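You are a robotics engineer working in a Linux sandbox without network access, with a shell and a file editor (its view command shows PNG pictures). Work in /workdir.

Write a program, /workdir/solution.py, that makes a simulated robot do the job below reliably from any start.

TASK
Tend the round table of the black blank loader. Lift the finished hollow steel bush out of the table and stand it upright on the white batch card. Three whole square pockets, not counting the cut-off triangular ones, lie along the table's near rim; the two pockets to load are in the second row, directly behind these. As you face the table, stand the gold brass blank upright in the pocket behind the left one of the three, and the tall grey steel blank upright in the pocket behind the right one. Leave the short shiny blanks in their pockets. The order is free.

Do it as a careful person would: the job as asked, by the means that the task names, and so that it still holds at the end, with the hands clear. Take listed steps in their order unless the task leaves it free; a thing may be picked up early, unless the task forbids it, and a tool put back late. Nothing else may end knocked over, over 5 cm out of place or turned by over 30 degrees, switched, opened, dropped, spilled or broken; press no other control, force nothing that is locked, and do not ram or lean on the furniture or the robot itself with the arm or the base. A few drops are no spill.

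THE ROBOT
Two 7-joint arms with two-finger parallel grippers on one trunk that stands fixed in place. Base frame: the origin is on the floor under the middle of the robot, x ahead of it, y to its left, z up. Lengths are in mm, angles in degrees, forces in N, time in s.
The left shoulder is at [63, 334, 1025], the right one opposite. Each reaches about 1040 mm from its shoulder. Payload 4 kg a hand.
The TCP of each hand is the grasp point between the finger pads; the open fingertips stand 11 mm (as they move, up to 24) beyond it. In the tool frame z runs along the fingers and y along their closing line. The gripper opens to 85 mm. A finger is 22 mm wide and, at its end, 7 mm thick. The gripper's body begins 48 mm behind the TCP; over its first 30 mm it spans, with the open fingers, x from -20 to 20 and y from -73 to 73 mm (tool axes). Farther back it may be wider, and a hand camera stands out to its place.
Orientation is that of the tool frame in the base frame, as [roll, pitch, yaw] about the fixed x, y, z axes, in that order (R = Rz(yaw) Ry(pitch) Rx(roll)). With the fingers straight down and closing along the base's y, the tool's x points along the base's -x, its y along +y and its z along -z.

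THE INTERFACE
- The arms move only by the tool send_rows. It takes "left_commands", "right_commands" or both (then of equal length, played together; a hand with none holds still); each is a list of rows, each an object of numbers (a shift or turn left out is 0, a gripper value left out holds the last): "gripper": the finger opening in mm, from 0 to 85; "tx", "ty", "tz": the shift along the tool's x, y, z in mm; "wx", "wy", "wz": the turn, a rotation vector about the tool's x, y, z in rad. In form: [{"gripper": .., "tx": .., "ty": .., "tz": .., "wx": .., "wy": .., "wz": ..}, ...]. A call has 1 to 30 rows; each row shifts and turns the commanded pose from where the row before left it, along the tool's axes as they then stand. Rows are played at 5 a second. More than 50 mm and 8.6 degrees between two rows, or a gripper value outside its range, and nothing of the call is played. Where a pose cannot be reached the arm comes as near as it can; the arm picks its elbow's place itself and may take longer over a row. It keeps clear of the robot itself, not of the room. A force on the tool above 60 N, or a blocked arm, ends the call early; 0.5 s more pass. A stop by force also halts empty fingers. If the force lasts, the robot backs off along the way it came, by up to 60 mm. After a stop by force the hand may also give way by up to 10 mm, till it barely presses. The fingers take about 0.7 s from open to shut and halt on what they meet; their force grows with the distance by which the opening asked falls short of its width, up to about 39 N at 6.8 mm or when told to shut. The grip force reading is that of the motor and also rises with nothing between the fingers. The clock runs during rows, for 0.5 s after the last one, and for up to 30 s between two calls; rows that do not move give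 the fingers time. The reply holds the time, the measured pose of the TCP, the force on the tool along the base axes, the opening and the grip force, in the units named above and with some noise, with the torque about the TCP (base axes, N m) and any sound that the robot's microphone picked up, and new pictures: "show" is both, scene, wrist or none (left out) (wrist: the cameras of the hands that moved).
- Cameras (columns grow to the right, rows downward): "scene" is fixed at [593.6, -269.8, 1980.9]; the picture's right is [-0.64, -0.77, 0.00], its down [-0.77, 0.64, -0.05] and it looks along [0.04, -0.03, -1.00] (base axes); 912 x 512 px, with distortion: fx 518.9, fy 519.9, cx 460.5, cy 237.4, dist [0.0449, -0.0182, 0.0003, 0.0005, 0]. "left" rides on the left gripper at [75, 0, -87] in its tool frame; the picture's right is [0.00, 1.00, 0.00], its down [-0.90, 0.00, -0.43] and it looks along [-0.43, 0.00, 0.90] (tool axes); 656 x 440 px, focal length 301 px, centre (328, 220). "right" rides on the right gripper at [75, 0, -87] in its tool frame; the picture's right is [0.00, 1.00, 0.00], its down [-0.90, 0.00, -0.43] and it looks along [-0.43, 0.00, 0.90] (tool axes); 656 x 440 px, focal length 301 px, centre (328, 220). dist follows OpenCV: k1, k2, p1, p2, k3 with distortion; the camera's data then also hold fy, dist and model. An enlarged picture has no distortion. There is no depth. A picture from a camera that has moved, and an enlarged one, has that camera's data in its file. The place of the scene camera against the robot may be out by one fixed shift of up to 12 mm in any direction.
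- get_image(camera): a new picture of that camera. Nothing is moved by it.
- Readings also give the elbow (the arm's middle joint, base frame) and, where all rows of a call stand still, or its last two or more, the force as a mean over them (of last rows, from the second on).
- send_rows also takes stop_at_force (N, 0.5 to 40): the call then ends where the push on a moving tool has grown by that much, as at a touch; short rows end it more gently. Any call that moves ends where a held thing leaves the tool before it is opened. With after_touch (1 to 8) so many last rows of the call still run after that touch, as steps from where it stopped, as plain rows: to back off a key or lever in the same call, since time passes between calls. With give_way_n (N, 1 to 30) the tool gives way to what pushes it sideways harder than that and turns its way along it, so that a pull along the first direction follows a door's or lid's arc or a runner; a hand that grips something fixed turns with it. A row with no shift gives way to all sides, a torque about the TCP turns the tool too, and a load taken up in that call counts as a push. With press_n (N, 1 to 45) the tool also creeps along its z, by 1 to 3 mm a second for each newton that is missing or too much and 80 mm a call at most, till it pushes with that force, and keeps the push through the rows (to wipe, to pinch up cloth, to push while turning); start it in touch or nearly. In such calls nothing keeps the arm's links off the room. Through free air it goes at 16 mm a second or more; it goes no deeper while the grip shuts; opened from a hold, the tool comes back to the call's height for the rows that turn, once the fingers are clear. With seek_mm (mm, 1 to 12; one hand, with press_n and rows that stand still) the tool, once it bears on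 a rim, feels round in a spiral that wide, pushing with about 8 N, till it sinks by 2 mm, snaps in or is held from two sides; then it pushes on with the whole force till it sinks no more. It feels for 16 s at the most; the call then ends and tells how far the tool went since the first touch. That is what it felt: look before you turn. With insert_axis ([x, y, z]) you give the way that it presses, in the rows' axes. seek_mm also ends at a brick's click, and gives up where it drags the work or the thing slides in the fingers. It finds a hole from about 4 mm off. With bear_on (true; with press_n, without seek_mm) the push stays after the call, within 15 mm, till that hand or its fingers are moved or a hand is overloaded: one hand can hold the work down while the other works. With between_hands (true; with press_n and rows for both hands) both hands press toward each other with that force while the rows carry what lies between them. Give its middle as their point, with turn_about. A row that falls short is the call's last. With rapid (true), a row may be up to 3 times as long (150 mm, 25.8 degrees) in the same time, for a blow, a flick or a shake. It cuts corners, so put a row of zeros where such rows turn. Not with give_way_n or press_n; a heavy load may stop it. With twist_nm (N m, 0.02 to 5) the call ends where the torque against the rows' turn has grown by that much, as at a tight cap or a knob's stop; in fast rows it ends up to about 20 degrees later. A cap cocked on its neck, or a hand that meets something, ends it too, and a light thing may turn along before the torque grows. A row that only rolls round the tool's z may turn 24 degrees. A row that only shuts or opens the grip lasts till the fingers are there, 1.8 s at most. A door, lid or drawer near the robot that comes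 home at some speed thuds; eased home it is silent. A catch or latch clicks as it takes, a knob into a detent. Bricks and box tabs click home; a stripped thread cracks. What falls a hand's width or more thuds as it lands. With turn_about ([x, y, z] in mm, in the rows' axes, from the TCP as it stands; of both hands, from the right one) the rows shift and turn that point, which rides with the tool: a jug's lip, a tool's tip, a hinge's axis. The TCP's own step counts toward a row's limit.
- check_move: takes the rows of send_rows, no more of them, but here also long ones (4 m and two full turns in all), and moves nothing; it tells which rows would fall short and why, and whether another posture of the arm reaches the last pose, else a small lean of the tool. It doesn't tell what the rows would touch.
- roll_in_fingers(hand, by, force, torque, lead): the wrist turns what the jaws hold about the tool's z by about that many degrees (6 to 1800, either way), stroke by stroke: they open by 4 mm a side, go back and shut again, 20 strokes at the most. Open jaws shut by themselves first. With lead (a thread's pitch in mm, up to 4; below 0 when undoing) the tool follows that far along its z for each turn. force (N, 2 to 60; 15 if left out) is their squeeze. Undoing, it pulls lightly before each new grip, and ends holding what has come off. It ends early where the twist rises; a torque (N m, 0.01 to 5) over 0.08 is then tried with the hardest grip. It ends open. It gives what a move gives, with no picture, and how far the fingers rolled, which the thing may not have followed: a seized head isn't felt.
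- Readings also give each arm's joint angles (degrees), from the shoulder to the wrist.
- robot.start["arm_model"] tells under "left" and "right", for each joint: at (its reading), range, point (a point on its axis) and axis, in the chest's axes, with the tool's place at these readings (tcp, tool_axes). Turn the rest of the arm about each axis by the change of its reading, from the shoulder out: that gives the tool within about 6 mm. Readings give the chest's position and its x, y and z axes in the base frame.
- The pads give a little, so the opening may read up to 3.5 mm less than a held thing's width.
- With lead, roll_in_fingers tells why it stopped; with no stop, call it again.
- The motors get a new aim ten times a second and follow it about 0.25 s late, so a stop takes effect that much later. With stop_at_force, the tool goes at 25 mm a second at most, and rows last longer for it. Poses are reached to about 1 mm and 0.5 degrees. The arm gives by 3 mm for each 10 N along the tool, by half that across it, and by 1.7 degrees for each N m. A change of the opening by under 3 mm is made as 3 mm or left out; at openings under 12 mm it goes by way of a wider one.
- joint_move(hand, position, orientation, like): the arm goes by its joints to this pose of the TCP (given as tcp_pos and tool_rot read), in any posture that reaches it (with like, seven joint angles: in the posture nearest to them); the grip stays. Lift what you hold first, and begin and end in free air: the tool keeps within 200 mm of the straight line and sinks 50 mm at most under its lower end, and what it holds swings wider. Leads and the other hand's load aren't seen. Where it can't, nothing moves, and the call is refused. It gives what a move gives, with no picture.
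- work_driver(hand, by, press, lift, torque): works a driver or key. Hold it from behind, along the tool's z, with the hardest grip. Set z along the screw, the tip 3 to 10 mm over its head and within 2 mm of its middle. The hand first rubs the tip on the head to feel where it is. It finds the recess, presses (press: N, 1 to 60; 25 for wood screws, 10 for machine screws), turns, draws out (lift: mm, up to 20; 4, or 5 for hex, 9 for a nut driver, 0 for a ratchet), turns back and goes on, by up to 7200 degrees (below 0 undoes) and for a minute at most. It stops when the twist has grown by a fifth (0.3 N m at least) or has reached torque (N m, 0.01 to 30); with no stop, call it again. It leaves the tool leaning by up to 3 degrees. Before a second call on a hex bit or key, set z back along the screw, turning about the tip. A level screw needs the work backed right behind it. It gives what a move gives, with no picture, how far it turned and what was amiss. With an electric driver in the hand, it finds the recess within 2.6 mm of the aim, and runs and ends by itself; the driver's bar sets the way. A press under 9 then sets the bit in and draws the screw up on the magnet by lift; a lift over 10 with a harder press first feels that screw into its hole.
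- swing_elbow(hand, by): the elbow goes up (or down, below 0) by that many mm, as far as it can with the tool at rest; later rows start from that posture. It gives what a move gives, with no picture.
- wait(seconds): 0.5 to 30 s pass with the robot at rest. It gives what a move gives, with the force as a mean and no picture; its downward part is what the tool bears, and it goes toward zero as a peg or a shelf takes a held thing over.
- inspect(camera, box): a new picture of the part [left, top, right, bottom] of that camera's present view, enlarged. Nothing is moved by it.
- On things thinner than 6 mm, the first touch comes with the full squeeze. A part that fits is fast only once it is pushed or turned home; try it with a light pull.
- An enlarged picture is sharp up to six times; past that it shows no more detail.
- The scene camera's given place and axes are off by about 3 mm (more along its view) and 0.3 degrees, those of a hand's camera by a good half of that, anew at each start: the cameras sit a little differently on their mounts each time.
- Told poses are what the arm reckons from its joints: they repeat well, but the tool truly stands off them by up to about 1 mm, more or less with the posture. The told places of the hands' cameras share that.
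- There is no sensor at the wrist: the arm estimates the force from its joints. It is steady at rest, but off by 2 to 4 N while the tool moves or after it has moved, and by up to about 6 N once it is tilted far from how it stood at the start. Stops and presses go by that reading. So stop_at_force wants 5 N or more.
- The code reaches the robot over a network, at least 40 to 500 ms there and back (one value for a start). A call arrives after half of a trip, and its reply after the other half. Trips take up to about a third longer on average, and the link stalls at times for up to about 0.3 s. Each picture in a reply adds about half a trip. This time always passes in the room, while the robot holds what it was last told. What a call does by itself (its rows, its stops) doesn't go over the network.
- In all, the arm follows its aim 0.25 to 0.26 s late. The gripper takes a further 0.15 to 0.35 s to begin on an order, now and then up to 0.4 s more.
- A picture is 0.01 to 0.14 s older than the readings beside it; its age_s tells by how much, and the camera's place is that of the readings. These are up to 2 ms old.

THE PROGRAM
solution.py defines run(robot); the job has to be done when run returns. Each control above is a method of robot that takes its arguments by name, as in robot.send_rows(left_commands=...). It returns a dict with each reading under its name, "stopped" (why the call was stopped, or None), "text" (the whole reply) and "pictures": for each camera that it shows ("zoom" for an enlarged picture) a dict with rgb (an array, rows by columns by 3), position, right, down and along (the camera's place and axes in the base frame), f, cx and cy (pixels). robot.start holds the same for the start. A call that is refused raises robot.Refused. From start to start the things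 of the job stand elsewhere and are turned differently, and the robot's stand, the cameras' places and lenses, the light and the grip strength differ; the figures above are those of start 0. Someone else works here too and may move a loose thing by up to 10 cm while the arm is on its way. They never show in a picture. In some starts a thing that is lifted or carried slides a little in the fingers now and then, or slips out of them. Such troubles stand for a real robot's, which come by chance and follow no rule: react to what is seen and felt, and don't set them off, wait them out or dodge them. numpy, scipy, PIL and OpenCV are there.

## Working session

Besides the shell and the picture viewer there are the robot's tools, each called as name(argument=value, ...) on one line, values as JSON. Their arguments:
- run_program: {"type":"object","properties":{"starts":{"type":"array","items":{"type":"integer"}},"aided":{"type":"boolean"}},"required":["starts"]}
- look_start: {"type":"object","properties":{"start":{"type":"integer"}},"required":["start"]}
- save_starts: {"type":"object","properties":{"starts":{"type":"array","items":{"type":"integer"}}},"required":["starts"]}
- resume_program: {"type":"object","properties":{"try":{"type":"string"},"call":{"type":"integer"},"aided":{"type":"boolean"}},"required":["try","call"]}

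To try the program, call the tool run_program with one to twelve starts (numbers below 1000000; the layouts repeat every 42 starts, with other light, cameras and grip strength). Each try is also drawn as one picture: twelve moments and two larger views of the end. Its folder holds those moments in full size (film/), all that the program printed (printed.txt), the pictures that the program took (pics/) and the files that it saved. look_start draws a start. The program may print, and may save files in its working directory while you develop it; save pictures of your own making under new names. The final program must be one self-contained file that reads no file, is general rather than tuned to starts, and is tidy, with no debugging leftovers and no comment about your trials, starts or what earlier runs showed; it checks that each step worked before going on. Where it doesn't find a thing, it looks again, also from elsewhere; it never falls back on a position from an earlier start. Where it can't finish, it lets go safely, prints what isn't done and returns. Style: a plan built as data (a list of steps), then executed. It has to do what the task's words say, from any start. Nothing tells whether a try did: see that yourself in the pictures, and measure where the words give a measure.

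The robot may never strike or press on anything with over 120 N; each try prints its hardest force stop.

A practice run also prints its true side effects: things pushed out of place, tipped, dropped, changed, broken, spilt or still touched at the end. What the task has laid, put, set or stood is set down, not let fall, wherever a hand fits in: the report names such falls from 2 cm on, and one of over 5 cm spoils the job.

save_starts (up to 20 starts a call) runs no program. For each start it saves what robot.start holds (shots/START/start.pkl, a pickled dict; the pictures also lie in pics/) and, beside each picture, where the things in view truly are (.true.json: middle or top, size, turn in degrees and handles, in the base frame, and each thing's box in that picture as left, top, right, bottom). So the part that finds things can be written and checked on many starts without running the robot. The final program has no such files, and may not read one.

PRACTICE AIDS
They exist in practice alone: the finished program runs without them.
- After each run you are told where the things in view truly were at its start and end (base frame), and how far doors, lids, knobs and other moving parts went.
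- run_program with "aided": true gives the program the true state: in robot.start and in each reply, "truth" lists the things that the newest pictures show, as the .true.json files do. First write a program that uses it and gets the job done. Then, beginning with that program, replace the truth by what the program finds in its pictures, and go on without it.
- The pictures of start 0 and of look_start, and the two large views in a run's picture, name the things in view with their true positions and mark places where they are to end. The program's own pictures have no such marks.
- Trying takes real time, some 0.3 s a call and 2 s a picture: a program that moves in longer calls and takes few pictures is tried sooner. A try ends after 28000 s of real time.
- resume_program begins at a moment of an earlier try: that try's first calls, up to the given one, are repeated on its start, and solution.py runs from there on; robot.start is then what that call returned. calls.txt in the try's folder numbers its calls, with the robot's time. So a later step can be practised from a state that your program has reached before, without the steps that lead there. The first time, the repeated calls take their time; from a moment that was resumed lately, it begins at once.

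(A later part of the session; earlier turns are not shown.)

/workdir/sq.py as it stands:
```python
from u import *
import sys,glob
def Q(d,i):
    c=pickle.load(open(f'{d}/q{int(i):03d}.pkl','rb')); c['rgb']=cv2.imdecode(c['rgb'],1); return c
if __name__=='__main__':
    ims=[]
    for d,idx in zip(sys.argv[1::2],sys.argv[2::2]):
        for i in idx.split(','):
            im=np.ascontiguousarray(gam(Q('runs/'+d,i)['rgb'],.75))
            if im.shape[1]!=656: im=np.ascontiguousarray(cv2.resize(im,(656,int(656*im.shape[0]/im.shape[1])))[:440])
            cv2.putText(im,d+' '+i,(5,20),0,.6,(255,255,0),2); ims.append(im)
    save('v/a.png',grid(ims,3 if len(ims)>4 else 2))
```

```bash
cd /workdir && for s in 5 6 7 12; do echo "=== $s"; grep -n -B14 -A3 "did not get where" runs/008_start$s/log.txt | cut -c1-190; done
```

```text
=== 5
263- 308.6     find_held pic 99 0.95 d [0.5 0.1 0. ] ang 0.0 (0.3s)
264- 310.5 #221 r send 1 [-216.5  131.4  -17.5] az 55 ln 57 g 29.6 F [-1.  -0.4 -5.5] q [-36  42 -37 126  75 -28 -12] el [ 221 -167  315] HELDERR [-1.6 -0.5  2.6] tilt 0/0  
265- 310.5     find_held pic 100 0.95 d [-0.1 -0.1 -0.1] ang 0.0 (0.3s)
266- 313.8 #223 r send 7 [-216.   132.4  -32. ] az 55 ln 57 g 29.6 F [-1.4 -0.3 -3.6] q [-35  44 -35 126  72 -29  -7] el [ 234 -167  305] HELDERR [-1.4 -1.   3.1] tilt 0/0 STOP  the force on
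267- 313.8     find_held pic 101 0.90 d [-0.1 -0.5 -0.1] ang 0.5 (0.4s)
268- 316.2 #225 r send 1 [-215.9  132.4  -31.8] az 55 ln 57 g 50.5 F [-1.6 -0.3 -0.5] q [-35  44 -35 126  72 -29  -7] el [ 234 -167  305] HELDERR [-2.2 -1.5  2.9] tilt 0/0  
269- 318.4 #226 r send 7 [-253.9   77.4   12.3] az 55 ln 56 g 50.5 F [-1.4  1.2 -1.7] q [-48  35 -38 129  94 -33 -26] el [ 155 -181  345]   
270- 318.4     find_card pic 102 0.99 [-190.2  401.9] err [-2.2 -0.3  1. ] (0.1s)
271- 318.4     find_part pic 102 bush r115 0.21 [-240.9   49.3  -76. ] ax [0. 0. 1.] err [-37.   99.2   0. ] (0.1s)
272- 318.4     find_part pic 102 brass blank r15 0.82 [-205.7  149.5  -56. ] ax [0. 0. 1.] err [-2.7  1.4  0. ] (0.1s)
273- 318.4     plan_transfer pic 102 right [-205.7  149.5  -96. ]->[ 0. 92.  0.] cost 7.6 lean 56 tcp [-6.   0.  43.5] (0.2s)
274- 321.9 #228 r send 10 [-260.2  104.5    6. ] az 34 ln 56 g 50.5 F [-2.4  0.3  0. ] q [-36  32 -41 145  22 -38  19] el [ 177 -132  357]   
275- 323.0 #229 r send 8 [-259.7  104.4    6.5] az 34 ln 56 g 50.5 F [-2.5  0.4  0.4] q [-40  35 -48 145  15 -37  27] el [ 178 -157  346]   
276- 324.1 #230 r send 8 [-258.9  105.7    6.7] az 34 ln 56 g 50.5 F [-2.1  0.5  0.6] q [-41  37 -51 145  11 -37  31] el [ 181 -165  341]   
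277: 324.1 PRINT brass blank to the left pocket: the right arm did not get where it was sent
278- 324.1     plan_transfer pic 102 right [-205.7  149.5  -96. ]->[ 0. 92.  0.] cost 7.6 lean 56 tcp [-6.   0.  43.5] (0.2s)
279- 327.6 #231 r send 10 [-330.6  -37.8  259.6] az 3 ln 50 g 50.5 F [ 0.   1.9 -1.2] q [-152   28 -156  120   17   36   -8] el [-180  -74  373]   
280- 328.7 #232 r send 1 [-338.1  -53.   285.2] az -0 ln 50 g 50.5 F [0.7 1.4 0.8] q [-150   29 -157  116   22   42  -14] el [-186  -85  367]   
=== 6
121- 149.5     find_held pic 40 0.89 d [0.1 0.4 0.1] ang 0.0 (0.2s)
122- 151.8 #101 r send 1 [-206.7  146.5  -24.5] az 45 ln 56 g 39.7 F [ 2.  -1.2 -5.9] q [-37  38 -22 128  75 -38 -13] el [ 203 -158  331] HELDERR [ 2.4  0.4 -0.5] tilt 0/0  
123- 151.8     find_held pic 41 0.91 d [-0.1  0.2  0.1] ang 0.0 (0.2s)
124- 154.5 #103 r send 7 [-206.2  146.3  -37.6] az 45 ln 57 g 39.7 F [ 2.5 -0.3 -3.4] q [-37  41 -22 129  73 -39  -9] el [ 215 -165  320] HELDERR [ 2.   0.9 -0.4] tilt 0/0 STOP  the force on
125- 154.5     find_held pic 42 0.91 d [-0.1  0.4 -0. ] ang 0.0 (0.3s)
126- 156.5 #105 r send 1 [-206.2  146.4  -37.5] az 45 ln 57 g 60.0 F [ 2.7 -1.1 -0.4] q [-37  41 -22 129  73 -39  -9] el [ 215 -165  320] HELDERR [ 1.9  0.8 -0.5] tilt 0/0  
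127- 158.6 #106 r send 7 [-253.6   99.4    6.3] az 45 ln 57 g 60.0 F [ 3.7 -0.2 -0.9] q [-48  32 -21 131  92 -44 -22] el [ 142 -163  359]   
128- 158.6     find_card pic 43 0.83 [-132.5  487.8] err [-3.6  2.8  1. ] (0.1s)
129- 158.6     find_part pic 43 brass blank r115 0.00  (0.0s)
130- 158.6     find_part pic 43 steel blank r15 0.87 [-204.   151.6  -66. ] ax [0. 0. 1.] err [-2.1  0.4  0. ] (0.0s)
131- 158.6     plan_transfer pic 43 right [-204.   151.6  -96. ]->[  0. -92.   0.] cost 12.6 lean 56 tcp [-6.   0.  43.5] (0.2s)
132- 161.5 #108 r send 10 [-255.6  119.6    3.2] az 28 ln 56 g 60.0 F [ 2.2 -2.  -2.1] q [-57  37 -50 145  25 -33  26] el [ 129 -212  338]   
133- 162.8 #109 r send 9 [-255.   119.8    3.2] az 27 ln 56 g 60.0 F [ 3.7 -2.5 -1.6] q [-63  44 -61 145   8 -32  44] el [ 124 -255  308]   
134- 163.8 #110 r send 9 [-254.9  119.8    3.2] az 27 ln 56 g 60.0 F [ 3.6 -2.5 -1.6] q [-63  44 -61 145   8 -32  44] el [ 124 -255  308]   
135: 163.8 PRINT steel blank to the right pocket: the right arm did not get where it was sent
136- 163.8     plan_transfer pic 43 right [-204.   151.6  -96. ]->[  0. -92.   0.] cost 12.6 lean 56 tcp [-6.   0.  43.5] (0.2s)
137- 166.8 #111 r send 10 [-327.4   54.9  257.6] az 3 ln 50 g 60.0 F [ 3.5 -0.6 -3.3] q [-156   28 -156  121   11   34   -1] el [-183  -58  374]   
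138- 167.8 #112 r send 1 [-334.9   48.4  283.8] az 1 ln 50 g 60.0 F [ 2.1 -1.7 -1.3] q [-154   29 -157  116   16   41   -8] el [-188  -69  370]   
--
206- 250.9     find_held pic 70 0.94 d [0.2 0.3 0. ] ang 0.0 (0.3s)
207- 252.6 #172 r send 1 [-210.6  -52.8  -33.8] az 25 ln 56 g 31.7 F [ 3.9 -1.6 -3.5] q [-45  38  -2 125  81 -51 -20] el [ 179 -184  331] HELDERR [ 1.6  0.9 -0.2] tilt 0/0  
208- 252.6     find_held pic 71 0.96 d [-0.2  0.3  0.1] ang 0.0 (0.3s)
209- 255.2 #174 r send 6 [-210.   -52.8  -42.8] az 25 ln 56 g 31.7 F [ 3.1 -2.9  0. ] q [-45  40  -2 125  80 -51 -18] el [ 185 -190  324] HELDERR [ 1.9  0.8 -0.2] tilt 0/0 STOP  the force on
210- 255.2     find_held pic 72 0.94 d [0.1 0.6 0. ] ang 0.0 (0.3s)
211- 257.2 #176 r send 1 [-210.5  -53.3  -42.8] az 25 ln 56 g 52.0 F [ 3.3 -3.2  0.1] q [-45  40  -2 125  80 -51 -18] el [ 185 -191  324] HELDERR [ 2.2  0.1 -0.2] tilt 0/0  
212- 259.4 #177 r send 7 [-271.4  -80.6    2.3] az 25 ln 56 g 52.0 F [ 1.8 -1.4  0.2] q [-53  31   2 128  94 -56 -25] el [ 126 -175  360]   
213- 259.4     find_card pic 73 0.36 [-218.4  -55.6] err [ -87.8 -540.9    1. ] (0.1s)
214- 259.4     find_part pic 73 brass blank r115 0.00  (0.0s)
215- 259.4     find_part pic 73 bush r15 0.85 [-203.1  -47.   -76. ] ax [0. 0. 1.] err [-2.6  1.8  0. ] (0.0s)
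216- 259.4     plan_transfer pic 73 right [-200.2  767.8  -96. ]->[ 0. 92.  0.] cost 9.6 lean 63 tcp [-6.   0.  41.7] (0.3s)
217- 266.0 #179 r send 10 [-264.1  131.    -3.6] az 32 ln 58 g 52.0 F [ 3.9 -1.4 -1.8] q [-70  74 -88 145 139  41 -75] el [ 124 -379  125]   
218- 267.0 #180 r send 10 [-260.8  150.    -3.3] az 34 ln 58 g 52.0 F [ 2.6 -2.1 -1.2] q [-66  73 -88 145 140  43 -77] el [ 150 -369  129]   
219- 267.9 #181 r send 10 [-259.3  169.2   -3.8] az 35 ln 58 g 52.0 F [ 2.5 -1.5 -0.8] q [-62  74 -88 145 140  46 -79] el [ 176 -359  125]   
220: 267.9 PRINT brass blank to the left pocket: the right arm did not get where it was sent
221- 267.9     plan_transfer pic 73 right [-200.2  767.8  -96. ]->[ 0. 92.  0.] cost 9.6 lean 63 tcp [-6.   0.  41.7] (0.3s)
222- 272.7 #182 r send 10 [-328.2   61.2  258. ] az 3 ln 51 g 52.0 F [ 1.4 -2.1 -2. ] q [-175   26 -166  121  172  -35 -161] el [-182    5  380]   
223- 273.8 #183 r send 1 [-334.3   49.1  283.9] az 1 ln 50 g 52.0 F [ 2.  -2.9 -1.6] q [-176   27 -166  117  174  -40 -165] el [-188    9  376]   
=== 7
73-  89.6     find_held pic 22 0.94 d [ 2.  -0.3  0.7] ang 0.2 (0.3s)
74-  91.1 #61 r send 1 [-206.7  245.   -27.4] az 60 ln 63 g 39.8 F [-0.3 -1.2 -6.3] q [-23  46 -26 124  70 -41  -6] el [ 276 -121  292] HELDERR [ 2.9 -0.9  0.4] tilt 0/0  
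75-  91.1     find_held pic 23 0.97 d [ 1.9 -0.2  0.6] ang 0.2 (0.3s)
76-  93.7 #63 r send 7 [-205.8  244.7  -39.9] az 60 ln 63 g 39.8 F [-1.2  0.2 -2.5] q [-23  48 -26 124  68 -42  -2] el [ 287 -123  281] HELDERR [ 3.1 -0.8  0.8] tilt 0/0 STOP  the force on t
77-  93.7     find_held pic 24 0.89 d [ 2.  -0.4  0.8] ang 0.2 (0.3s)
78-  96.3 #65 r send 1 [-206.2  243.9  -40.8] az 60 ln 63 g 60.1 F [-1.   0.4  0.7] q [-23  49 -26 124  68 -42  -2] el [ 287 -124  280] HELDERR [ 4.  -0.7  1.7] tilt 0/0  
79-  98.3 #66 r send 7 [-243.6  181.5   -5.4] az 60 ln 63 g 60.1 F [ 0.8 -2.  -0.2] q [-34  41 -25 129  84 -45 -11] el [ 224 -158  318]   
80-  98.3     find_card pic 25 0.99 [-185.   455.5] err [ 0.7 -2.9  1. ] (0.2s)
81-  98.3     find_part pic 25 brass blank r115 0.32 [-154.8  723.   -56. ] ax [0. 0. 1.] err [-0.2 -4.3  0. ] (0.0s)
82-  98.3     find_part pic 25 steel blank r15 0.82 [-201.1  248.6  -66. ] ax [0. 0. 1.] err [-0.3 -3.8  0. ] (0.1s)
83-  98.3     plan_transfer pic 25 right [-201.1  248.6  -96. ]->[  0. -92.   0.] cost 12.4 lean 56 tcp [-6.   0.  43.5] (0.3s)
84- 100.9 #68 r send 10 [-251.   204.2   -6.1] az 40 ln 61 g 60.1 F [ 0.4 -0.9  0.3] q [-17  37 -22 145  33 -53  11] el [236 -75 339]   
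85- 102.0 #69 r send 8 [-251.3  205.9   -5.6] az 39 ln 61 g 60.1 F [ 0.9 -0.6 -0.5] q [-28  41 -39 145  20 -49  25] el [ 241 -131  318]   
86- 102.9 #70 r send 7 [-251.   206.1   -5.7] az 39 ln 61 g 60.1 F [-0.1 -1.6 -0.4] q [-31  44 -46 145  14 -48  33] el [ 245 -155  304]   
87: 102.9 PRINT steel blank to the right pocket: the right arm did not get where it was sent
88- 102.9     plan_transfer pic 25 right [-201.1  248.6  -96. ]->[  0. -92.   0.] cost 12.4 lean 56 tcp [-6.   0.  43.5] (0.3s)
89- 106.2 #71 r send 10 [-253.6  195.6   10.1] az 37 ln 60 g 60.1 F [-1.6 -1.7 -1.4] q [-47  68 -84 145 -30 -52  83] el [ 255 -289  163]   
90- 109.0 #72 r send 10 [-321.9   34.2  238.1] az 37 ln 60 g 60.1 F [-0.4 -1.8 -2.1] q [-131   29 -115  122  -36   40   79] el [-141 -138  371]   
=== 12
60-  94.4     find_held pic 18 0.87 d [-0.5 -0.6  0. ] ang 0.0 (0.3s)
61-  96.0 #52 r send 1 [-214.4  229.5  -27.1] az 60 ln 64 g 40.0 F [ 2.7 -1.8 -4.3] q [-20  44 -18 125  72 -48  -8] el [ 274 -100  302] HELDERR [-3.9  0.5 -2. ] tilt 0/0  
62-  96.0     find_held pic 19 0.93 d [-0.3 -0.3 -0.2] ang 0.0 (0.2s)
63-  98.7 #54 r send 7 [-214.4  229.3  -38.7] az 60 ln 64 g 40.0 F [ 2.1 -3.3 -1. ] q [-19  46 -17 125  71 -49  -5] el [ 285 -103  291] HELDERR [-3.9  0.6 -1.5] tilt 0/0 STOP  the force on t
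64-  98.7     find_held pic 20 0.95 d [-0.2 -0.   0. ] ang 0.7 (0.2s)
65- 100.7 #56 r send 1 [-214.   230.   -38.5] az 60 ln 64 g 60.5 F [ 2.1 -3.1  1.9] q [-19  46 -17 125  71 -49  -5] el [ 285 -103  291] HELDERR [-4.2 -0.3 -1.7] tilt 0/0  
66- 102.8 #57 r send 7 [-249.6  169.    -2.9] az 60 ln 64 g 60.5 F [ 1.5 -2.5  2. ] q [-30  39 -16 129  85 -52 -13] el [ 228 -133  326]   
67- 102.8     find_card pic 21 0.98 [-195.9  513.6] err [4.8 1.8 1. ] (0.1s)
68- 102.8     find_part pic 21 brass blank r115 0.28 [-188.   789.3  -56. ] ax [0. 0. 1.] err [ 5.2 -1.5  0. ] (0.0s)
69- 102.8     find_part pic 21 steel blank r15 0.79 [-200.4  247.7  -66. ] ax [0. 0. 1.] err [3.8 1.9 0. ] (0.1s)
70- 102.8     plan_transfer pic 21 right [-200.4  247.7  -96. ]->[  0. -92.   0.] cost 12.1 lean 56 tcp [-6.   0.  43.5] (0.3s)
71- 105.8 #59 r send 10 [-255.6  195.3   -4.3] az 41 ln 61 g 60.5 F [ 0.6 -2.2 -0.3] q [-20  37 -23 145  36 -52  11] el [232 -89 339]   
72- 106.8 #60 r send 8 [-255.7  195.7   -4.1] az 40 ln 61 g 60.5 F [ 0.2 -1.7  1.3] q [-25  39 -31 145  30 -50  17] el [ 232 -113  331]   
73- 108.2 #61 r send 8 [-255.3  197.1   -3.6] az 39 ln 61 g 60.5 F [ 0.2 -2.   1.4] q [-35  45 -48 145  15 -46  34] el [ 237 -174  299]   
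74: 108.2 PRINT steel blank to the right pocket: the right arm did not get where it was sent
75- 108.2     plan_transfer pic 21 right [-200.4  247.7  -96. ]->[  0. -92.   0.] cost 12.1 lean 56 tcp [-6.   0.  43.5] (0.3s)
76- 111.5 #62 r send 10 [-257.9  185.7   13.5] az 38 ln 60 g 60.5 F [ 1.5 -2.2  2. ] q [-50  67 -84 145 -30 -49  84] el [ 239 -300  168]   
77- 114.3 #63 r send 10 [-327.5   31.6  237.8] az 38 ln 60 g 60.5 F [ 0.7 -1.6 -0.2] q [-130   30 -114  122  -34   40   78] el [-144 -148  365]   
```

```bash
cd /workdir && for s in 18 16; do echo "=== $s"; grep -n -B8 -A6 "blocked" runs/008_start$s/log.txt | cut -c1-230 | head -50; done; echo; grep -n "PRINT\|LY\|plan_tr" runs/008_start2/log.txt | cut -c1-200 | grep -v None | head -40
```

```text
=== 18
122- 146.4     find_part pic 42 brass blank r15 0.77 [-170.9  726.7  -56. ] ax [0. 0. 1.] err [-0.7 -1.2 -0. ] (0.0s)
123- 149.2 #103 r send 9 [-173.9  721.5  -55.1] az 65 ln 63 g 52.2 F [-0.2 -1.2 -1.1] q [ 45  74 -25  46  -1   1  28] el [291 285 115]   
124- 149.2     find_part pic 43 bush r115 0.00  (0.0s)
125- 149.2     find_part pic 43 brass blank r15 0.75 [-170.7  726.6  -56. ] ax [0. 0. 1.] err [-0.5 -1.3 -0. ] (0.0s)
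126- 150.9 #105 r send 1 [-172.9  721.3  -55.6] az 65 ln 63 g 29.6 F [ 0.2 -1.7 -0.6] q [ 45  75 -25  46  -1   1  28] el [291 285 114]   
127- 150.9     find_held pic 44 0.81 d [ 0.4 -0.   0.8] ang 0.0 (0.1s)
128- 152.3 #107 r send 2 [-175.3  719.3  -55.3] az 65 ln 62 g 29.6 F [ 1.6 -1.3 -3.4] q [ 45  74 -24  47  -1   1  28] el [289 285 118] HELDERR [ 0.9 -0.1  1.1] tilt 1/1  
129- 152.3     find_held pic 45 0.87 d [-0.1  0.2 -0.1] ang 0.5 (0.3s)
130: 154.6 #109 r send 2 [-177.5  717.5  -54.6] az 65 ln 62 g 29.6 F [-0.2 -1.  -2.1] q [ 46  73 -23  48  -2   1  27] el [285 287 124] HELDERR [ 0.8 -0.3  1.4] tilt 1/1 STOP  the arm was blocked; the commanded pose 
131- 154.6     find_held pic 46 0.82 d [-0.1  0.2 -1. ] ang 0.5 (0.2s)
132- 156.2 #111 r send 2 [-179.3  715.2  -53. ] az 65 ln 63 g 29.6 F [ 0.1 -0.9 -4.7] q [ 45  73 -24  49  -2  -1  27] el [287 284 127] HELDERR [1.  0.  0.8] tilt 0/1  
133- 156.2     find_held pic 47 0.84 d [ 0.  -0.1 -0.3] ang 0.5 (0.3s)
134- 157.7 #113 r send 1 [-181.1  713.4  -53.8] az 66 ln 62 g 29.6 F [ 1.1 -0.3 -4.3] q [ 45  73 -25  50  -1   0  28] el [289 281 127] HELDERR [0.7 0.1 1.6] tilt 1/1  
135- 157.7     find_held pic 48 0.82 d [ 0.1 -0.1 -0.3] ang 0.5 (0.3s)
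136: 159.9 #115 r send 2 [-182.8  711.9  -54.2] az 65 ln 62 g 29.6 F [ 0.2 -1.3 -4.4] q [ 45  72 -23  51  -2  -1  26] el [286 282 131] HELDERR [ 0.6 -0.7  1. ] tilt 1/1 STOP  the arm was blocked; the commanded pose 
137- 159.9     find_held pic 49 0.84 d [-0.6  0.3 -1.4] ang 0.0 (0.2s)
138- 161.6 #117 r send 2 [-184.9  709.8  -52.2] az 65 ln 63 g 29.6 F [ 1.1 -0.5 -5.3] q [ 45  72 -24  52  -1  -2  27] el [286 280 135] HELDERR [ 1.6 -0.4  1. ] tilt 0/1  
139- 161.6     find_held pic 50 0.84 d [ 0.3 -0.2  0.8] ang 0.5 (0.3s)
140- 163.2 #119 r send 1 [-185.2  709.   -40.2] az 65 ln 63 g 29.6 F [-1.2 -1.7 -5.1] q [ 44  71 -25  53  -1  -2  27] el [289 275 141] HELDERR [1.1 0.1 0.9] tilt 0/0  
141- 163.2     find_held pic 51 0.85 d [0.5 0.1 4. ] ang 0.2 (0.3s)
142- 164.7 #121 r send 1 [-184.1  709.8  -36. ] az 70 ln 64 g 29.6 F [-0.5 -1.8 -5. ] q [ 39  74 -36  51   6   2  33] el [318 251 120] HELDERR [ 0.7 -0.4 -2.4] tilt 1/1  
=== 16

19:  35.4     plan_transfer pic 3 right [-183.2  503.4  -96. ]->[  0. -92.   0.] cost 11.5 lean 56 tcp [-6.   0.  43.5] (0.4s)
84: 104.4     plan_transfer pic 29 right [-12.5  94.8  -3.3]->[-203.  -50.  -96.] cost 13.0 lean 56 tcp [-6.   0.  43.5] (0.2s)
120: 139.2     plan_transfer pic 43 right [-189.5  626.4  -96. ]->[ 0. 92.  0.] cost 8.4 lean 63 tcp [-6.   0.  41.7] (0.3s)
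166: 184.9 PRINT brass blank to the left pocket: the brass blank slipped out of the fingers
178: 204.8     find_part pic 64 brass blank LY r330 0.34 [-171.6  431.4  -81. ] ax [0. 1. 0.] err [ 33.4 385.    0. ] (0.2s)
184: 212.1     find_part pic 65 brass blank LY r330 0.26 [-31.5 204.2  25.7] ax [0. 1. 0.] err [173.2 157.5 106.7] (0.4s)
189: 218.7     find_part pic 66 brass blank LY r330 0.68 [-203.6   47.2  -81. ] ax [-0.3  1.   0. ] err [0.8 0.8 0. ] (0.4s)
190: 218.7     find_part pic 66 brass blank LY r5 0.63 [-203.6   46.4  -81. ] ax [-0.3  1.   0. ] err [0.8 0.1 0. ] (0.1s)
191: 218.7     find_part pic 66 brass blank LY r5 0.00  (0.0s)
192: 218.7     find_part pic 66 brass blank LY r5 0.00  (0.0s)
205: 218.7 PRINT brass blank to the left pocket: no hand has a clear way with the brass blank
215: 239.4     find_part pic 68 brass blank LY r330 0.33 [-221.8  370.9  -81. ] ax [1. 0. 0.] err [-16.8 324.6   0. ] (0.3s)
221: 246.5     find_part pic 69 brass blank LY r330 0.20 [-237.3   61.4  -81. ] ax [1.  0.2 0. ] err [-32.9  15.1   0. ] (0.3s)
226: 252.8     find_part pic 70 brass blank LY r330 0.66 [-203.5   47.2  -81. ] ax [-0.3  1.   0. ] err [0.9 0.9 0. ] (0.2s)
227: 252.8     find_part pic 70 brass blank LY r5 0.63 [-203.3   47.   -81. ] ax [-0.3  1.   0. ] err [1.2 0.6 0. ] (0.1s)
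228: 252.8     find_part pic 70 brass blank LY r5 0.00  (0.0s)
229: 252.8     find_part pic 70 brass blank LY r5 0.06 [-208.5   41.7  -81. ] ax [ 1. -0. -0.] err [-4.1 -4.7  0. ] (0.0s)
242: 252.8 PRINT brass blank to the left pocket: no hand has a clear way with the brass blank
251: 266.3     find_part pic 72 brass blank LY r330 0.35 [-171.2  431.7  -81. ] ax [0. 1. 0.] err [ 33.9 385.3   0. ] (0.3s)
257: 274.2     find_part pic 73 brass blank LY r330 0.27 [-30.3 204.8  26.1] ax [0. 1. 0.] err [174.4 158.1 107.1] (0.6s)
262: 280.8     find_part pic 74 brass blank LY r330 0.73 [-203.7   47.1  -81. ] ax [-0.3  1.   0. ] err [0.7 0.8 0. ] (0.2s)
263: 280.8     find_part pic 74 brass blank LY r5 0.62 [-203.4   46.6  -81. ] ax [-0.3  1.   0. ] err [1.  0.3 0. ] (0.1s)
264: 280.8     find_part pic 74 brass blank LY r5 0.00  (0.0s)
265: 280.8     find_part pic 74 brass blank LY r5 0.00  (0.0s)
278: 280.8 PRINT brass blank to the left pocket: no hand has a clear way with the brass blank
287: 293.8     find_part pic 76 brass blank LY r330 0.32 [-222.1  371.1  -81. ] ax [1. 0. 0.] err [-17.1 324.8   0. ] (0.3s)
293: 301.0     find_part pic 77 brass blank LY r330 0.14 [-240.8   72.4  -81. ] ax [ 1.   0.2 -0. ] err [-36.3  26.2   0. ] (0.1s)
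298: 307.0     find_part pic 78 brass blank LY r330 0.74 [-203.7   47.2  -81. ] ax [-0.3  1.   0. ] err [0.7 0.8 0. ] (0.3s)
299: 307.0     find_part pic 78 brass blank LY r5 0.62 [-203.5   46.9  -81. ] ax [-0.3  1.   0. ] err [0.9 0.6 0. ] (0.1s)
300: 307.0     find_part pic 78 brass blank LY r5 0.00  (0.0s)
301: 307.0     find_part pic 78 brass blank LY r5 0.00  (0.0s)
314: 307.0 PRINT brass blank to the left pocket: no hand has a clear way with the brass blank
323: 321.4     find_part pic 80 brass blank LY r330 0.34 [-221.9  371.1  -81. ] ax [1. 0. 0.] err [-16.9 324.8   0. ] (0.3s)
329: 329.7     find_part pic 81 brass blank LY r330 0.26 [-30.6 204.5  26. ] ax [0. 1. 0.] err [174.1 157.9 107. ] (0.5s)
334: 336.5     find_part pic 82 brass blank LY r330 0.71 [-204.3   46.9  -81. ] ax [-0.3  1.   0. ] err [0.1 0.6 0. ] (0.2s)
335: 336.5     find_part pic 82 brass blank LY r5 0.58 [-211.3   44.9  -81. ] ax [-0.3  1.   0. ] err [-6.9 -1.4  0. ] (0.1s)
336: 336.5     find_part pic 82 brass blank LY r5 0.00  (0.0s)
337: 336.5     find_part pic 82 brass blank LY r5 0.00  (0.0s)
338: 336.5     plan_transfer pic 82 right [-200.2    6.5  -81. ]->[-203.   50.  -96.] cost 18.7 lean 45 tcp [-14.7   0.   48. ] (0.3s)
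344: 346.4     find_part pic 83 brass blank LY r15 0.79 [-206.7   45.7  -81. ] ax [-0.3  1.   0. ] err [-2.3 -0.6  0. ] (0.2s)
```

```bash
cd /workdir && python sq.py 008_start2 63,65,66,83,84,86 && sed -n 155,170p runs/008_start2/log.txt | cut -c1-220; sed -n 336,400p runs/008_start2/log.txt | cut -c1-200
```

```text
 171.9     find_held pic 58 0.80 d [-0.9 -0.8 -1.9] ang 0.0 (0.3s)
 174.9 #135 r send 5 [-205.8  227.   -40.9] az 50 ln 63 g 29.7 F [ 1.6  1.6 -8.8] q [-19  47 -22 131  49 -48   8] el [ 286 -102  290] HELDERR [-1.1  1.2 -2.4] tilt 0/0  
 174.9     find_held pic 59 0.86 d [-0.2  0.2 -2. ] ang 0.0 (0.2s)
 177.1 #137 r send 5 [-205.9  127.8  -40.9] az 50 ln 63 g 29.7 F [ 1.4  2.8 -8.8] q [-36  47 -21 128  73 -46  -2] el [ 245 -179  290] HELDERR [-0.7  1.1 -2.4] tilt 0/0  
 177.1     find_held pic 60 0.81 d [-1.3  0.3 -1.8] ang 0.0 (0.2s)
 178.6 #139 r send 2 [-207.5   87.4  -40. ] az 45 ln 63 g 29.7 F [  1.6   0.8 -11.2] q [-39  46 -19 129  72 -48  -2] el [ 230 -190  295] HELDERR [-0.8  0.6 -2.3] tilt 0/0  
 178.6     find_held pic 61 0.86 d [-0.5 -0.5 -2.2] ang 0.0 (0.3s)
 180.9 #141 r send 8 [-179.1   88.6   42.2] az 43 ln 68 g 0.0 F [-0.1  1.6 -2.9] q [-41  37 -23 127  75 -49  -8] el [ 188 -167  336] HELDERR [ -51.4  -21.8 -120.5] tilt 90/8 STOP  the held thing left the tool; the comma 
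 183.3 MOVED brass blank [-184.   44.  -78.] [-204.   47.  -81.] 90 16.0
 183.3 #143 r send 1 [-179.9   88.1   41.7] az 43 ln 68 g 50.0 F [-0.2  1.5 -3. ] q [-41  37 -23 127  74 -49  -8] el [ 187 -168  336]   
 184.9 #144 r send 5 [-180.1   86.9  111.7] az 43 ln 68 g 50.0 F [ 0.4  1.9 -5.6] q [-44  27 -25 124  84 -48 -26] el [ 130 -130  377]   
 184.9 PRINT brass blank to the left pocket: the brass blank slipped out of the fingers
 187.6 #145 r send 9 [-337.7   -1.2  283.4] az 0 ln 50 g 50.0 F [ 0.4 -1.3 -2. ] q [ -72  -32  -22  116  126  -64 -120] el [-76 216 354]   
 195.3 #146 r join 0 [-337.5   -1.4  283.9] az -0 ln 50 g 50.0 F [ 1.2 -1.2 -1.2] q [  1 -27   7 118  -3  40   8] el [-192   -5  374]   
 197.4 #147 r send 7 [-200.2    0.9  158.7] az -0 ln 41 g 50.0 F [-0.3  0.6 -1.1] q [  5   1  11 115 -11  23  14] el [ 11  -2 420]   
 198.8 #148 r send 1 [-200.4    0.8  159.8] az -0 ln 41 g 85.0 F [-0.7  0.9 -1.2] q [  5   1  11 115 -10  23  14] el [ 10  -2 420]   
 336.5     find_part pic 82 brass blank LY r5 0.00  (0.0s)
 336.5     find_part pic 82 brass blank LY r5 0.00  (0.0s)
 336.5     plan_transfer pic 82 right [-200.2    6.5  -81. ]->[-203.   50.  -96.] cost 18.7 lean 45 tcp [-14.7   0.   48. ] (0.3s)
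 340.4 #214 r send 10 [-232.1  -66.4   66.8] az -46 ln 26 g 85.0 F [-1.7 -1.6  0.5] q [ 55  33  83 110 -31  44  95] el [144 190 348]   
 342.7 #215 r swin 0 [-232.3  -66.8   66.6] az -46 ln 26 g 85.0 F [-0.6 -0.7  0.6] q [ 37  18  48 109   4  38  60] el [113  79 398]   
 344.9 #216 r send 8 [-234.8  104.3  -10.3] az -68 ln 46 g 85.0 F [-1.1 -0.6  2.7] q [ 62  44  41 100  24  52  59] el [142 259 302]   
 346.4 #217 r send 1 [-235.   104.7  -10.6] az -68 ln 46 g 50.0 F [-1.3 -0.7  3. ] q [ 62  44  41 100  24  52  59] el [142 259 302]   
 346.4     find_part pic 83 bush r115 0.53 [-206.5  -46.2  -76. ] ax [0. 0. 1.] err [-3.2  3.4  0. ] (0.3s)
 346.4     find_part pic 83 brass blank LY r15 0.79 [-206.7   45.7  -81. ] ax [-0.3  1.   0. ] err [-2.3 -0.6  0. ] (0.2s)
 348.4 #219 r send 3 [-220.6   80.1  -37.5] az -68 ln 45 g 50.0 F [-0.5  1.1  2.9] q [ 58  46  40 102  24  47  59] el [168 260 288]   
 348.4     find_part pic 84 bush r115 0.51 [-206.1  -44.8  -76. ] ax [0. 0. 1.] err [-2.9  4.9  0. ] (0.3s)
 348.4     find_part pic 84 brass blank LY r15 0.72 [-206.9   47.2  -81. ] ax [-0.3  1.   0. ] err [-2.5  0.9  0. ] (0.2s)
 351.7 #221 r send 9 [-209.9   54.4  -66.1] az -68 ln 45 g 50.0 F [-0.8 -1.5  2.8] q [ 55  49  40 103  25  41  58] el [192 262 271]   
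 351.7     find_part pic 85 bush r115 0.59 [-185.7 -148.5  -76. ] ax [0. 0. 1.] err [ 17.3 -98.9   0. ] (0.4s)
 351.7     find_part pic 85 brass blank LY r15 0.67 [-204.5   46.   -81. ] ax [-0.3  0.9  0. ] err [-0.1 -0.3  0. ] (0.3s)
 354.5 #223 r send 1 [-209.7   54.7  -65.8] az -68 ln 45 g 30.1 F [ 0.  -1.5  3.1] q [ 55  49  40 103  25  41  58] el [191 262 271]   
 354.5     find_held pic 86 0.76 d [ 1.9  1.1 -4.9] ang 0.0 (0.2s)
 356.8 #225 r send 6 [-216.    57.   -20.5] az -68 ln 45 g 30.1 F [ 0.9 -0.4 -3.2] q [ 57  44  42 103  25  46  62] el [168 245 300] HELDERR [ 0.8 -0.4  3.2] tilt 90/90  
 356.8     find_held pic 87 0.83 d [-0.1  0.   0.8] ang 0.5 (0.4s)
 360.1 #227 r send 10 [-214.9   45.2  -16.8] az -22 ln 14 g 30.1 F [ 0.1 -0.5 -3.8] q [ 18  25  16 107  -1  36  92] el [174  52 380] HELDERR [ 1.  -0.6  2.5] tilt 127/53  
 362.8 #228 r send 10 [-215.7   33.9  -20.3] az 64 ln 33 g 30.1 F [ 0.9  1.5 -7.1] q [-24  31  -6 106 -42  47 128] el [198 -91 359] HELDERR [ 1.3 -0.2  2.4] tilt 165/15  
 364.4 #229 r send 4 [-217.    30.8  -23.3] az 65 ln 45 g 30.1 F [ 1.3  1.8 -8.4] q [-33  37  -9 107 -54  52 131] el [ 206 -139  338] HELDERR [1.2 0.1 2.2] tilt 180/0  
 364.4     find_held pic 88 0.95 d [-0.9 -0.3  1.6] ang 0.0 (0.3s)
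 365.8 #231 r send 1 [-218.7   31.8  -30.3] az 60 ln 45 g 30.1 F [ 1.5  0.5 -9.1] q [-34  36 -10 112 -59  47 133] el [ 200 -139  342] HELDERR [1.5 1.  2.2] tilt 180/0  
 365.8     find_held pic 89 0.93 d [-0.7 -0.1  1.7] ang 0.0 (0.4s)
 367.2 #233 r send 1 [-211.9   38.4  -30.3] az 55 ln 45 g 30.1 F [ 0.1  1.  -9. ] q [-34  35 -12 115 -65  42 134] el [ 195 -135  346] HELDERR [0.7 0.5 2.2] tilt 179/0  
 367.2     find_held pic 90 0.88 d [-0.5 -0.2  1.5] ang 0.0 (0.3s)
 370.1 #235 r send 7 [-210.8   38.   -44.9] az 55 ln 45 g 30.1 F [ 0.9  1.9 -5.7] q [-34  37 -12 115 -66  41 136] el [ 206 -143  337] HELDERR [1.  0.7 1.8] tilt 180/0 STOP  the force on the tool chang
 370.1     find_held pic 91 0.84 d [-0.5 -0.1  1.3] ang 0.0 (0.4s)
 372.2 #237 r send 1 [-211.2   37.5  -44.7] az 55 ln 45 g 50.4 F [ 0.9  1.9 -2.9] q [-34  37 -12 115 -66  41 136] el [ 205 -143  337] HELDERR [1.6 0.7 1.6] tilt 180/0  
 374.2 #238 r send 7 [-244.6   -8.7   11.8] az 55 ln 45 g 50.4 F [ 1.4  1.6 -3.9] q [-40  29  -8 114 -56  52 129] el [ 152 -130  369]   
 374.2     find_card pic 92 0.35 [-216.5   26.5] err [ -29.1 -383.8    1. ] (0.1s)
 374.2     find_part pic 92 bush r115 0.37 [-178.4   38.5  -76. ] ax [0. 0. 1.] err [25.  88.1  0. ] (0.2s)
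 374.2     find_part pic 92 brass blank r15 0.86 [-202.7   51.2  -56. ] ax [0. 0. 1.] err [-0.3 -0.1  0. ] (0.1s)
 374.2     plan_transfer pic 92 right [-202.7   51.2  -96. ]->[ 0. 92.  0.] cost 9.6 lean 56 tcp [-6.   0.  43.5] (0.2s)
 377.7 #240 r send 10 [-338.9    0.   283.9] az -0 ln 50 g 50.4 F [-1.4 -0.1 -2.2] q [-52 -29 -16 117 -43  54  50] el [-132  162  366]   
 380.8 #241 r join 0 [-337.3   -0.8  284.6] az -0 ln 50 g 50.4 F [-0.2 -1.1 -1.5] q [  0 -27   6 117  -4  40   9] el [-190   -1  375]   
 384.9 #242 r join 0 [-157.2    9.   104. ] az 0 ln 60 g 50.4 F [-0.5  0.4  0. ] q [ -6  13  -2 132   8 -26  -5] el [ 95 -13 409]   
 387.4 #243 r send 6 [-262.4   93.2   -7.5] az -35 ln 56 g 50.4 F [ 0.1 -1.8  1.7] q [ 48  32   7 132 -90 -51  20] el [151 165 358]   
 387.4     find_part pic 93 bush r115 0.72 [-202.3  -49.4  -76. ] ax [0. 0. 1.] err [0.9 0.3 0. ] (0.3s)
 387.4     find_part pic 93 brass blank r15 0.84 [-201.1   50.4  -56. ] ax [0. 0. 1.] err [ 1.3 -1.   0. ] (0.1s)
 389.5 #245 r send 4 [-234.6   73.3  -28.9] az -35 ln 56 g 50.4 F [ 0.2 -0.1 -0.3] q [ 44  36   9 131 -82 -48  15] el [182 169 341]   
 389.5     find_part pic 94 bush r115 0.76 [-202.2  -49.4  -76. ] ax [0. 0. 1.] err [1.  0.2 0. ] (0.3s)
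 389.5     find_part pic 94 brass blank r15 0.86 [-201.2   50.3  -56. ] ax [0. 0. 1.] err [ 1.2 -1.1  0. ] (0.0s)
 392.6 #247 r send 9 [-206.    53.5  -52.8] az -35 ln 56 g 50.4 F [-0.2 -1.8 -0.2] q [ 39  40  10 129 -73 -46  10] el [217 170 319]   
 392.6     find_part pic 95 bush r115 0.77 [-202.3  -49.5  -76. ] ax [0. 0. 1.] err [0.9 0.2 0. ] (0.4s)
 392.6     find_part pic 95 brass blank r15 0.78 [-201.4   50.   -56. ] ax [0. 0. 1.] err [ 1.1 -1.3  0. ] (0.1s)
 395.5 #249 r send 1 [-206.3   53.4  -52.6] az -35 ln 56 g 29.7 F [-0.3 -2.7  0.6] q [ 39  40  10 129 -73 -46  10] el [217 170 319]   
 395.5     find_held pic 96 0.79 d [ 0.4  0.9 -0.4] ang 0.0 (0.2s)
 397.0 #251 r send 2 [-208.    55.2  -39. ] az -35 ln 56 g 29.7 F [ 0.  -1.  -3.7] q [ 39  38  11 130 -75 -45  13] el [204 164 331] HELDERR [-1.5  1.1 -0.4] tilt 180/0  
 397.0     find_held pic 97 0.85 d [-0.2 -0.  -0.4] ang 0.0 (0.3s)
 398.8 #253 r send 3 [-208.5   96.2  -39.4] az -35 ln 56 g 29.7 F [ 0.   0.2 -3.8] q [ 44  39   9 125 -85 -47  19] el [195 184 326] HELDERR [-2.   0.7 -0.1] tilt 180/0  
 398.8     find_held pic 98 0.86 d [0.2 0.  0.1] ang 0.0 (0.4s)
 401.7 #255 r send 8 [-154.7   94.5   45. ] az -22 ln 70 g 29.7 F [-0.9 -1.4 -4.1] q [ 41  35  12 130 -59 -56   3] el [187 158 344] HELDERR [-2.7  1.6 -1.7] tilt 164/15  
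 401.7     find_held pic 99 0.80 d [-1.5 -0.1 -3.4] ang 0.2 (0.4s)
 403.5 #257 r send 2 [-154.2   94.4   45.1] az -22 ln 69 g 29.7 F [-0.3 -1.4 -4.2] q [ 41  34  12 130 -59 -55   4] el [185 155 346] HELDERR [-0.4  1.   1.5] tilt 165/15  
 403.5     find_held pic 100 0.83 d [0.6 0.1 0. ] ang 0.0 (0.3s)
 405.7 #259 r send 5 [-109.1   93.3   46.5] az -18 ln 70 g 29.7 F [-0.7 -0.6 -6.1] q [ 36  36  13 126 -49 -52   4] el [206 144 338] HELDERR [-1.   1.8  1.1] tilt 164/15  
 405.7     find_held pic 101 0.87 d [0.4 0.  0.2] ang 0.2 (0.4s)
 407.8 #261 r send 4 [-65.7  93.2  57.7] az -13 ln 70 g 29.7 F [-0.4 -1.1 -6. ] q [ 30  36  13 121 -39 -46   4] el [218 122 339] HELDERR [-1.   1.5  2. ] tilt 165/15  
 407.8     find_held pic 102 0.83 d [ 0.1 -0.6  1. ] ang 0.0 (0.4s)
 410.1 #263 r send 4 [-23.2  92.3  68.7] az -9 ln 70 g 29.7 F [-1.1  0.7 -5.7] q [ 25  37  13 115 -30 -41   4] el [231 103 337] HELDERR [-0.7  1.2  0.9] tilt 165/15  
 410.1     find_held pic 103 0.87 d [ 0.1  0.3 -0. ] ang 0.0 (0.3s)
 413.8 #265 r send 11 [-15.4  93.3  43.6] az -9 ln 70 g 29.7 F [-0.3 -1.5 -4.7] q [ 24  40  12 114 -28 -44   2] el [253 108 319] HELDERR [-1.4  1.1  1.2] tilt 165/15 STOP : the force on the tool chang
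 413.8     find_held pic 104 0.86 d [-0.1 -0.1 -0.3] ang 0.0 (0.3s)
```

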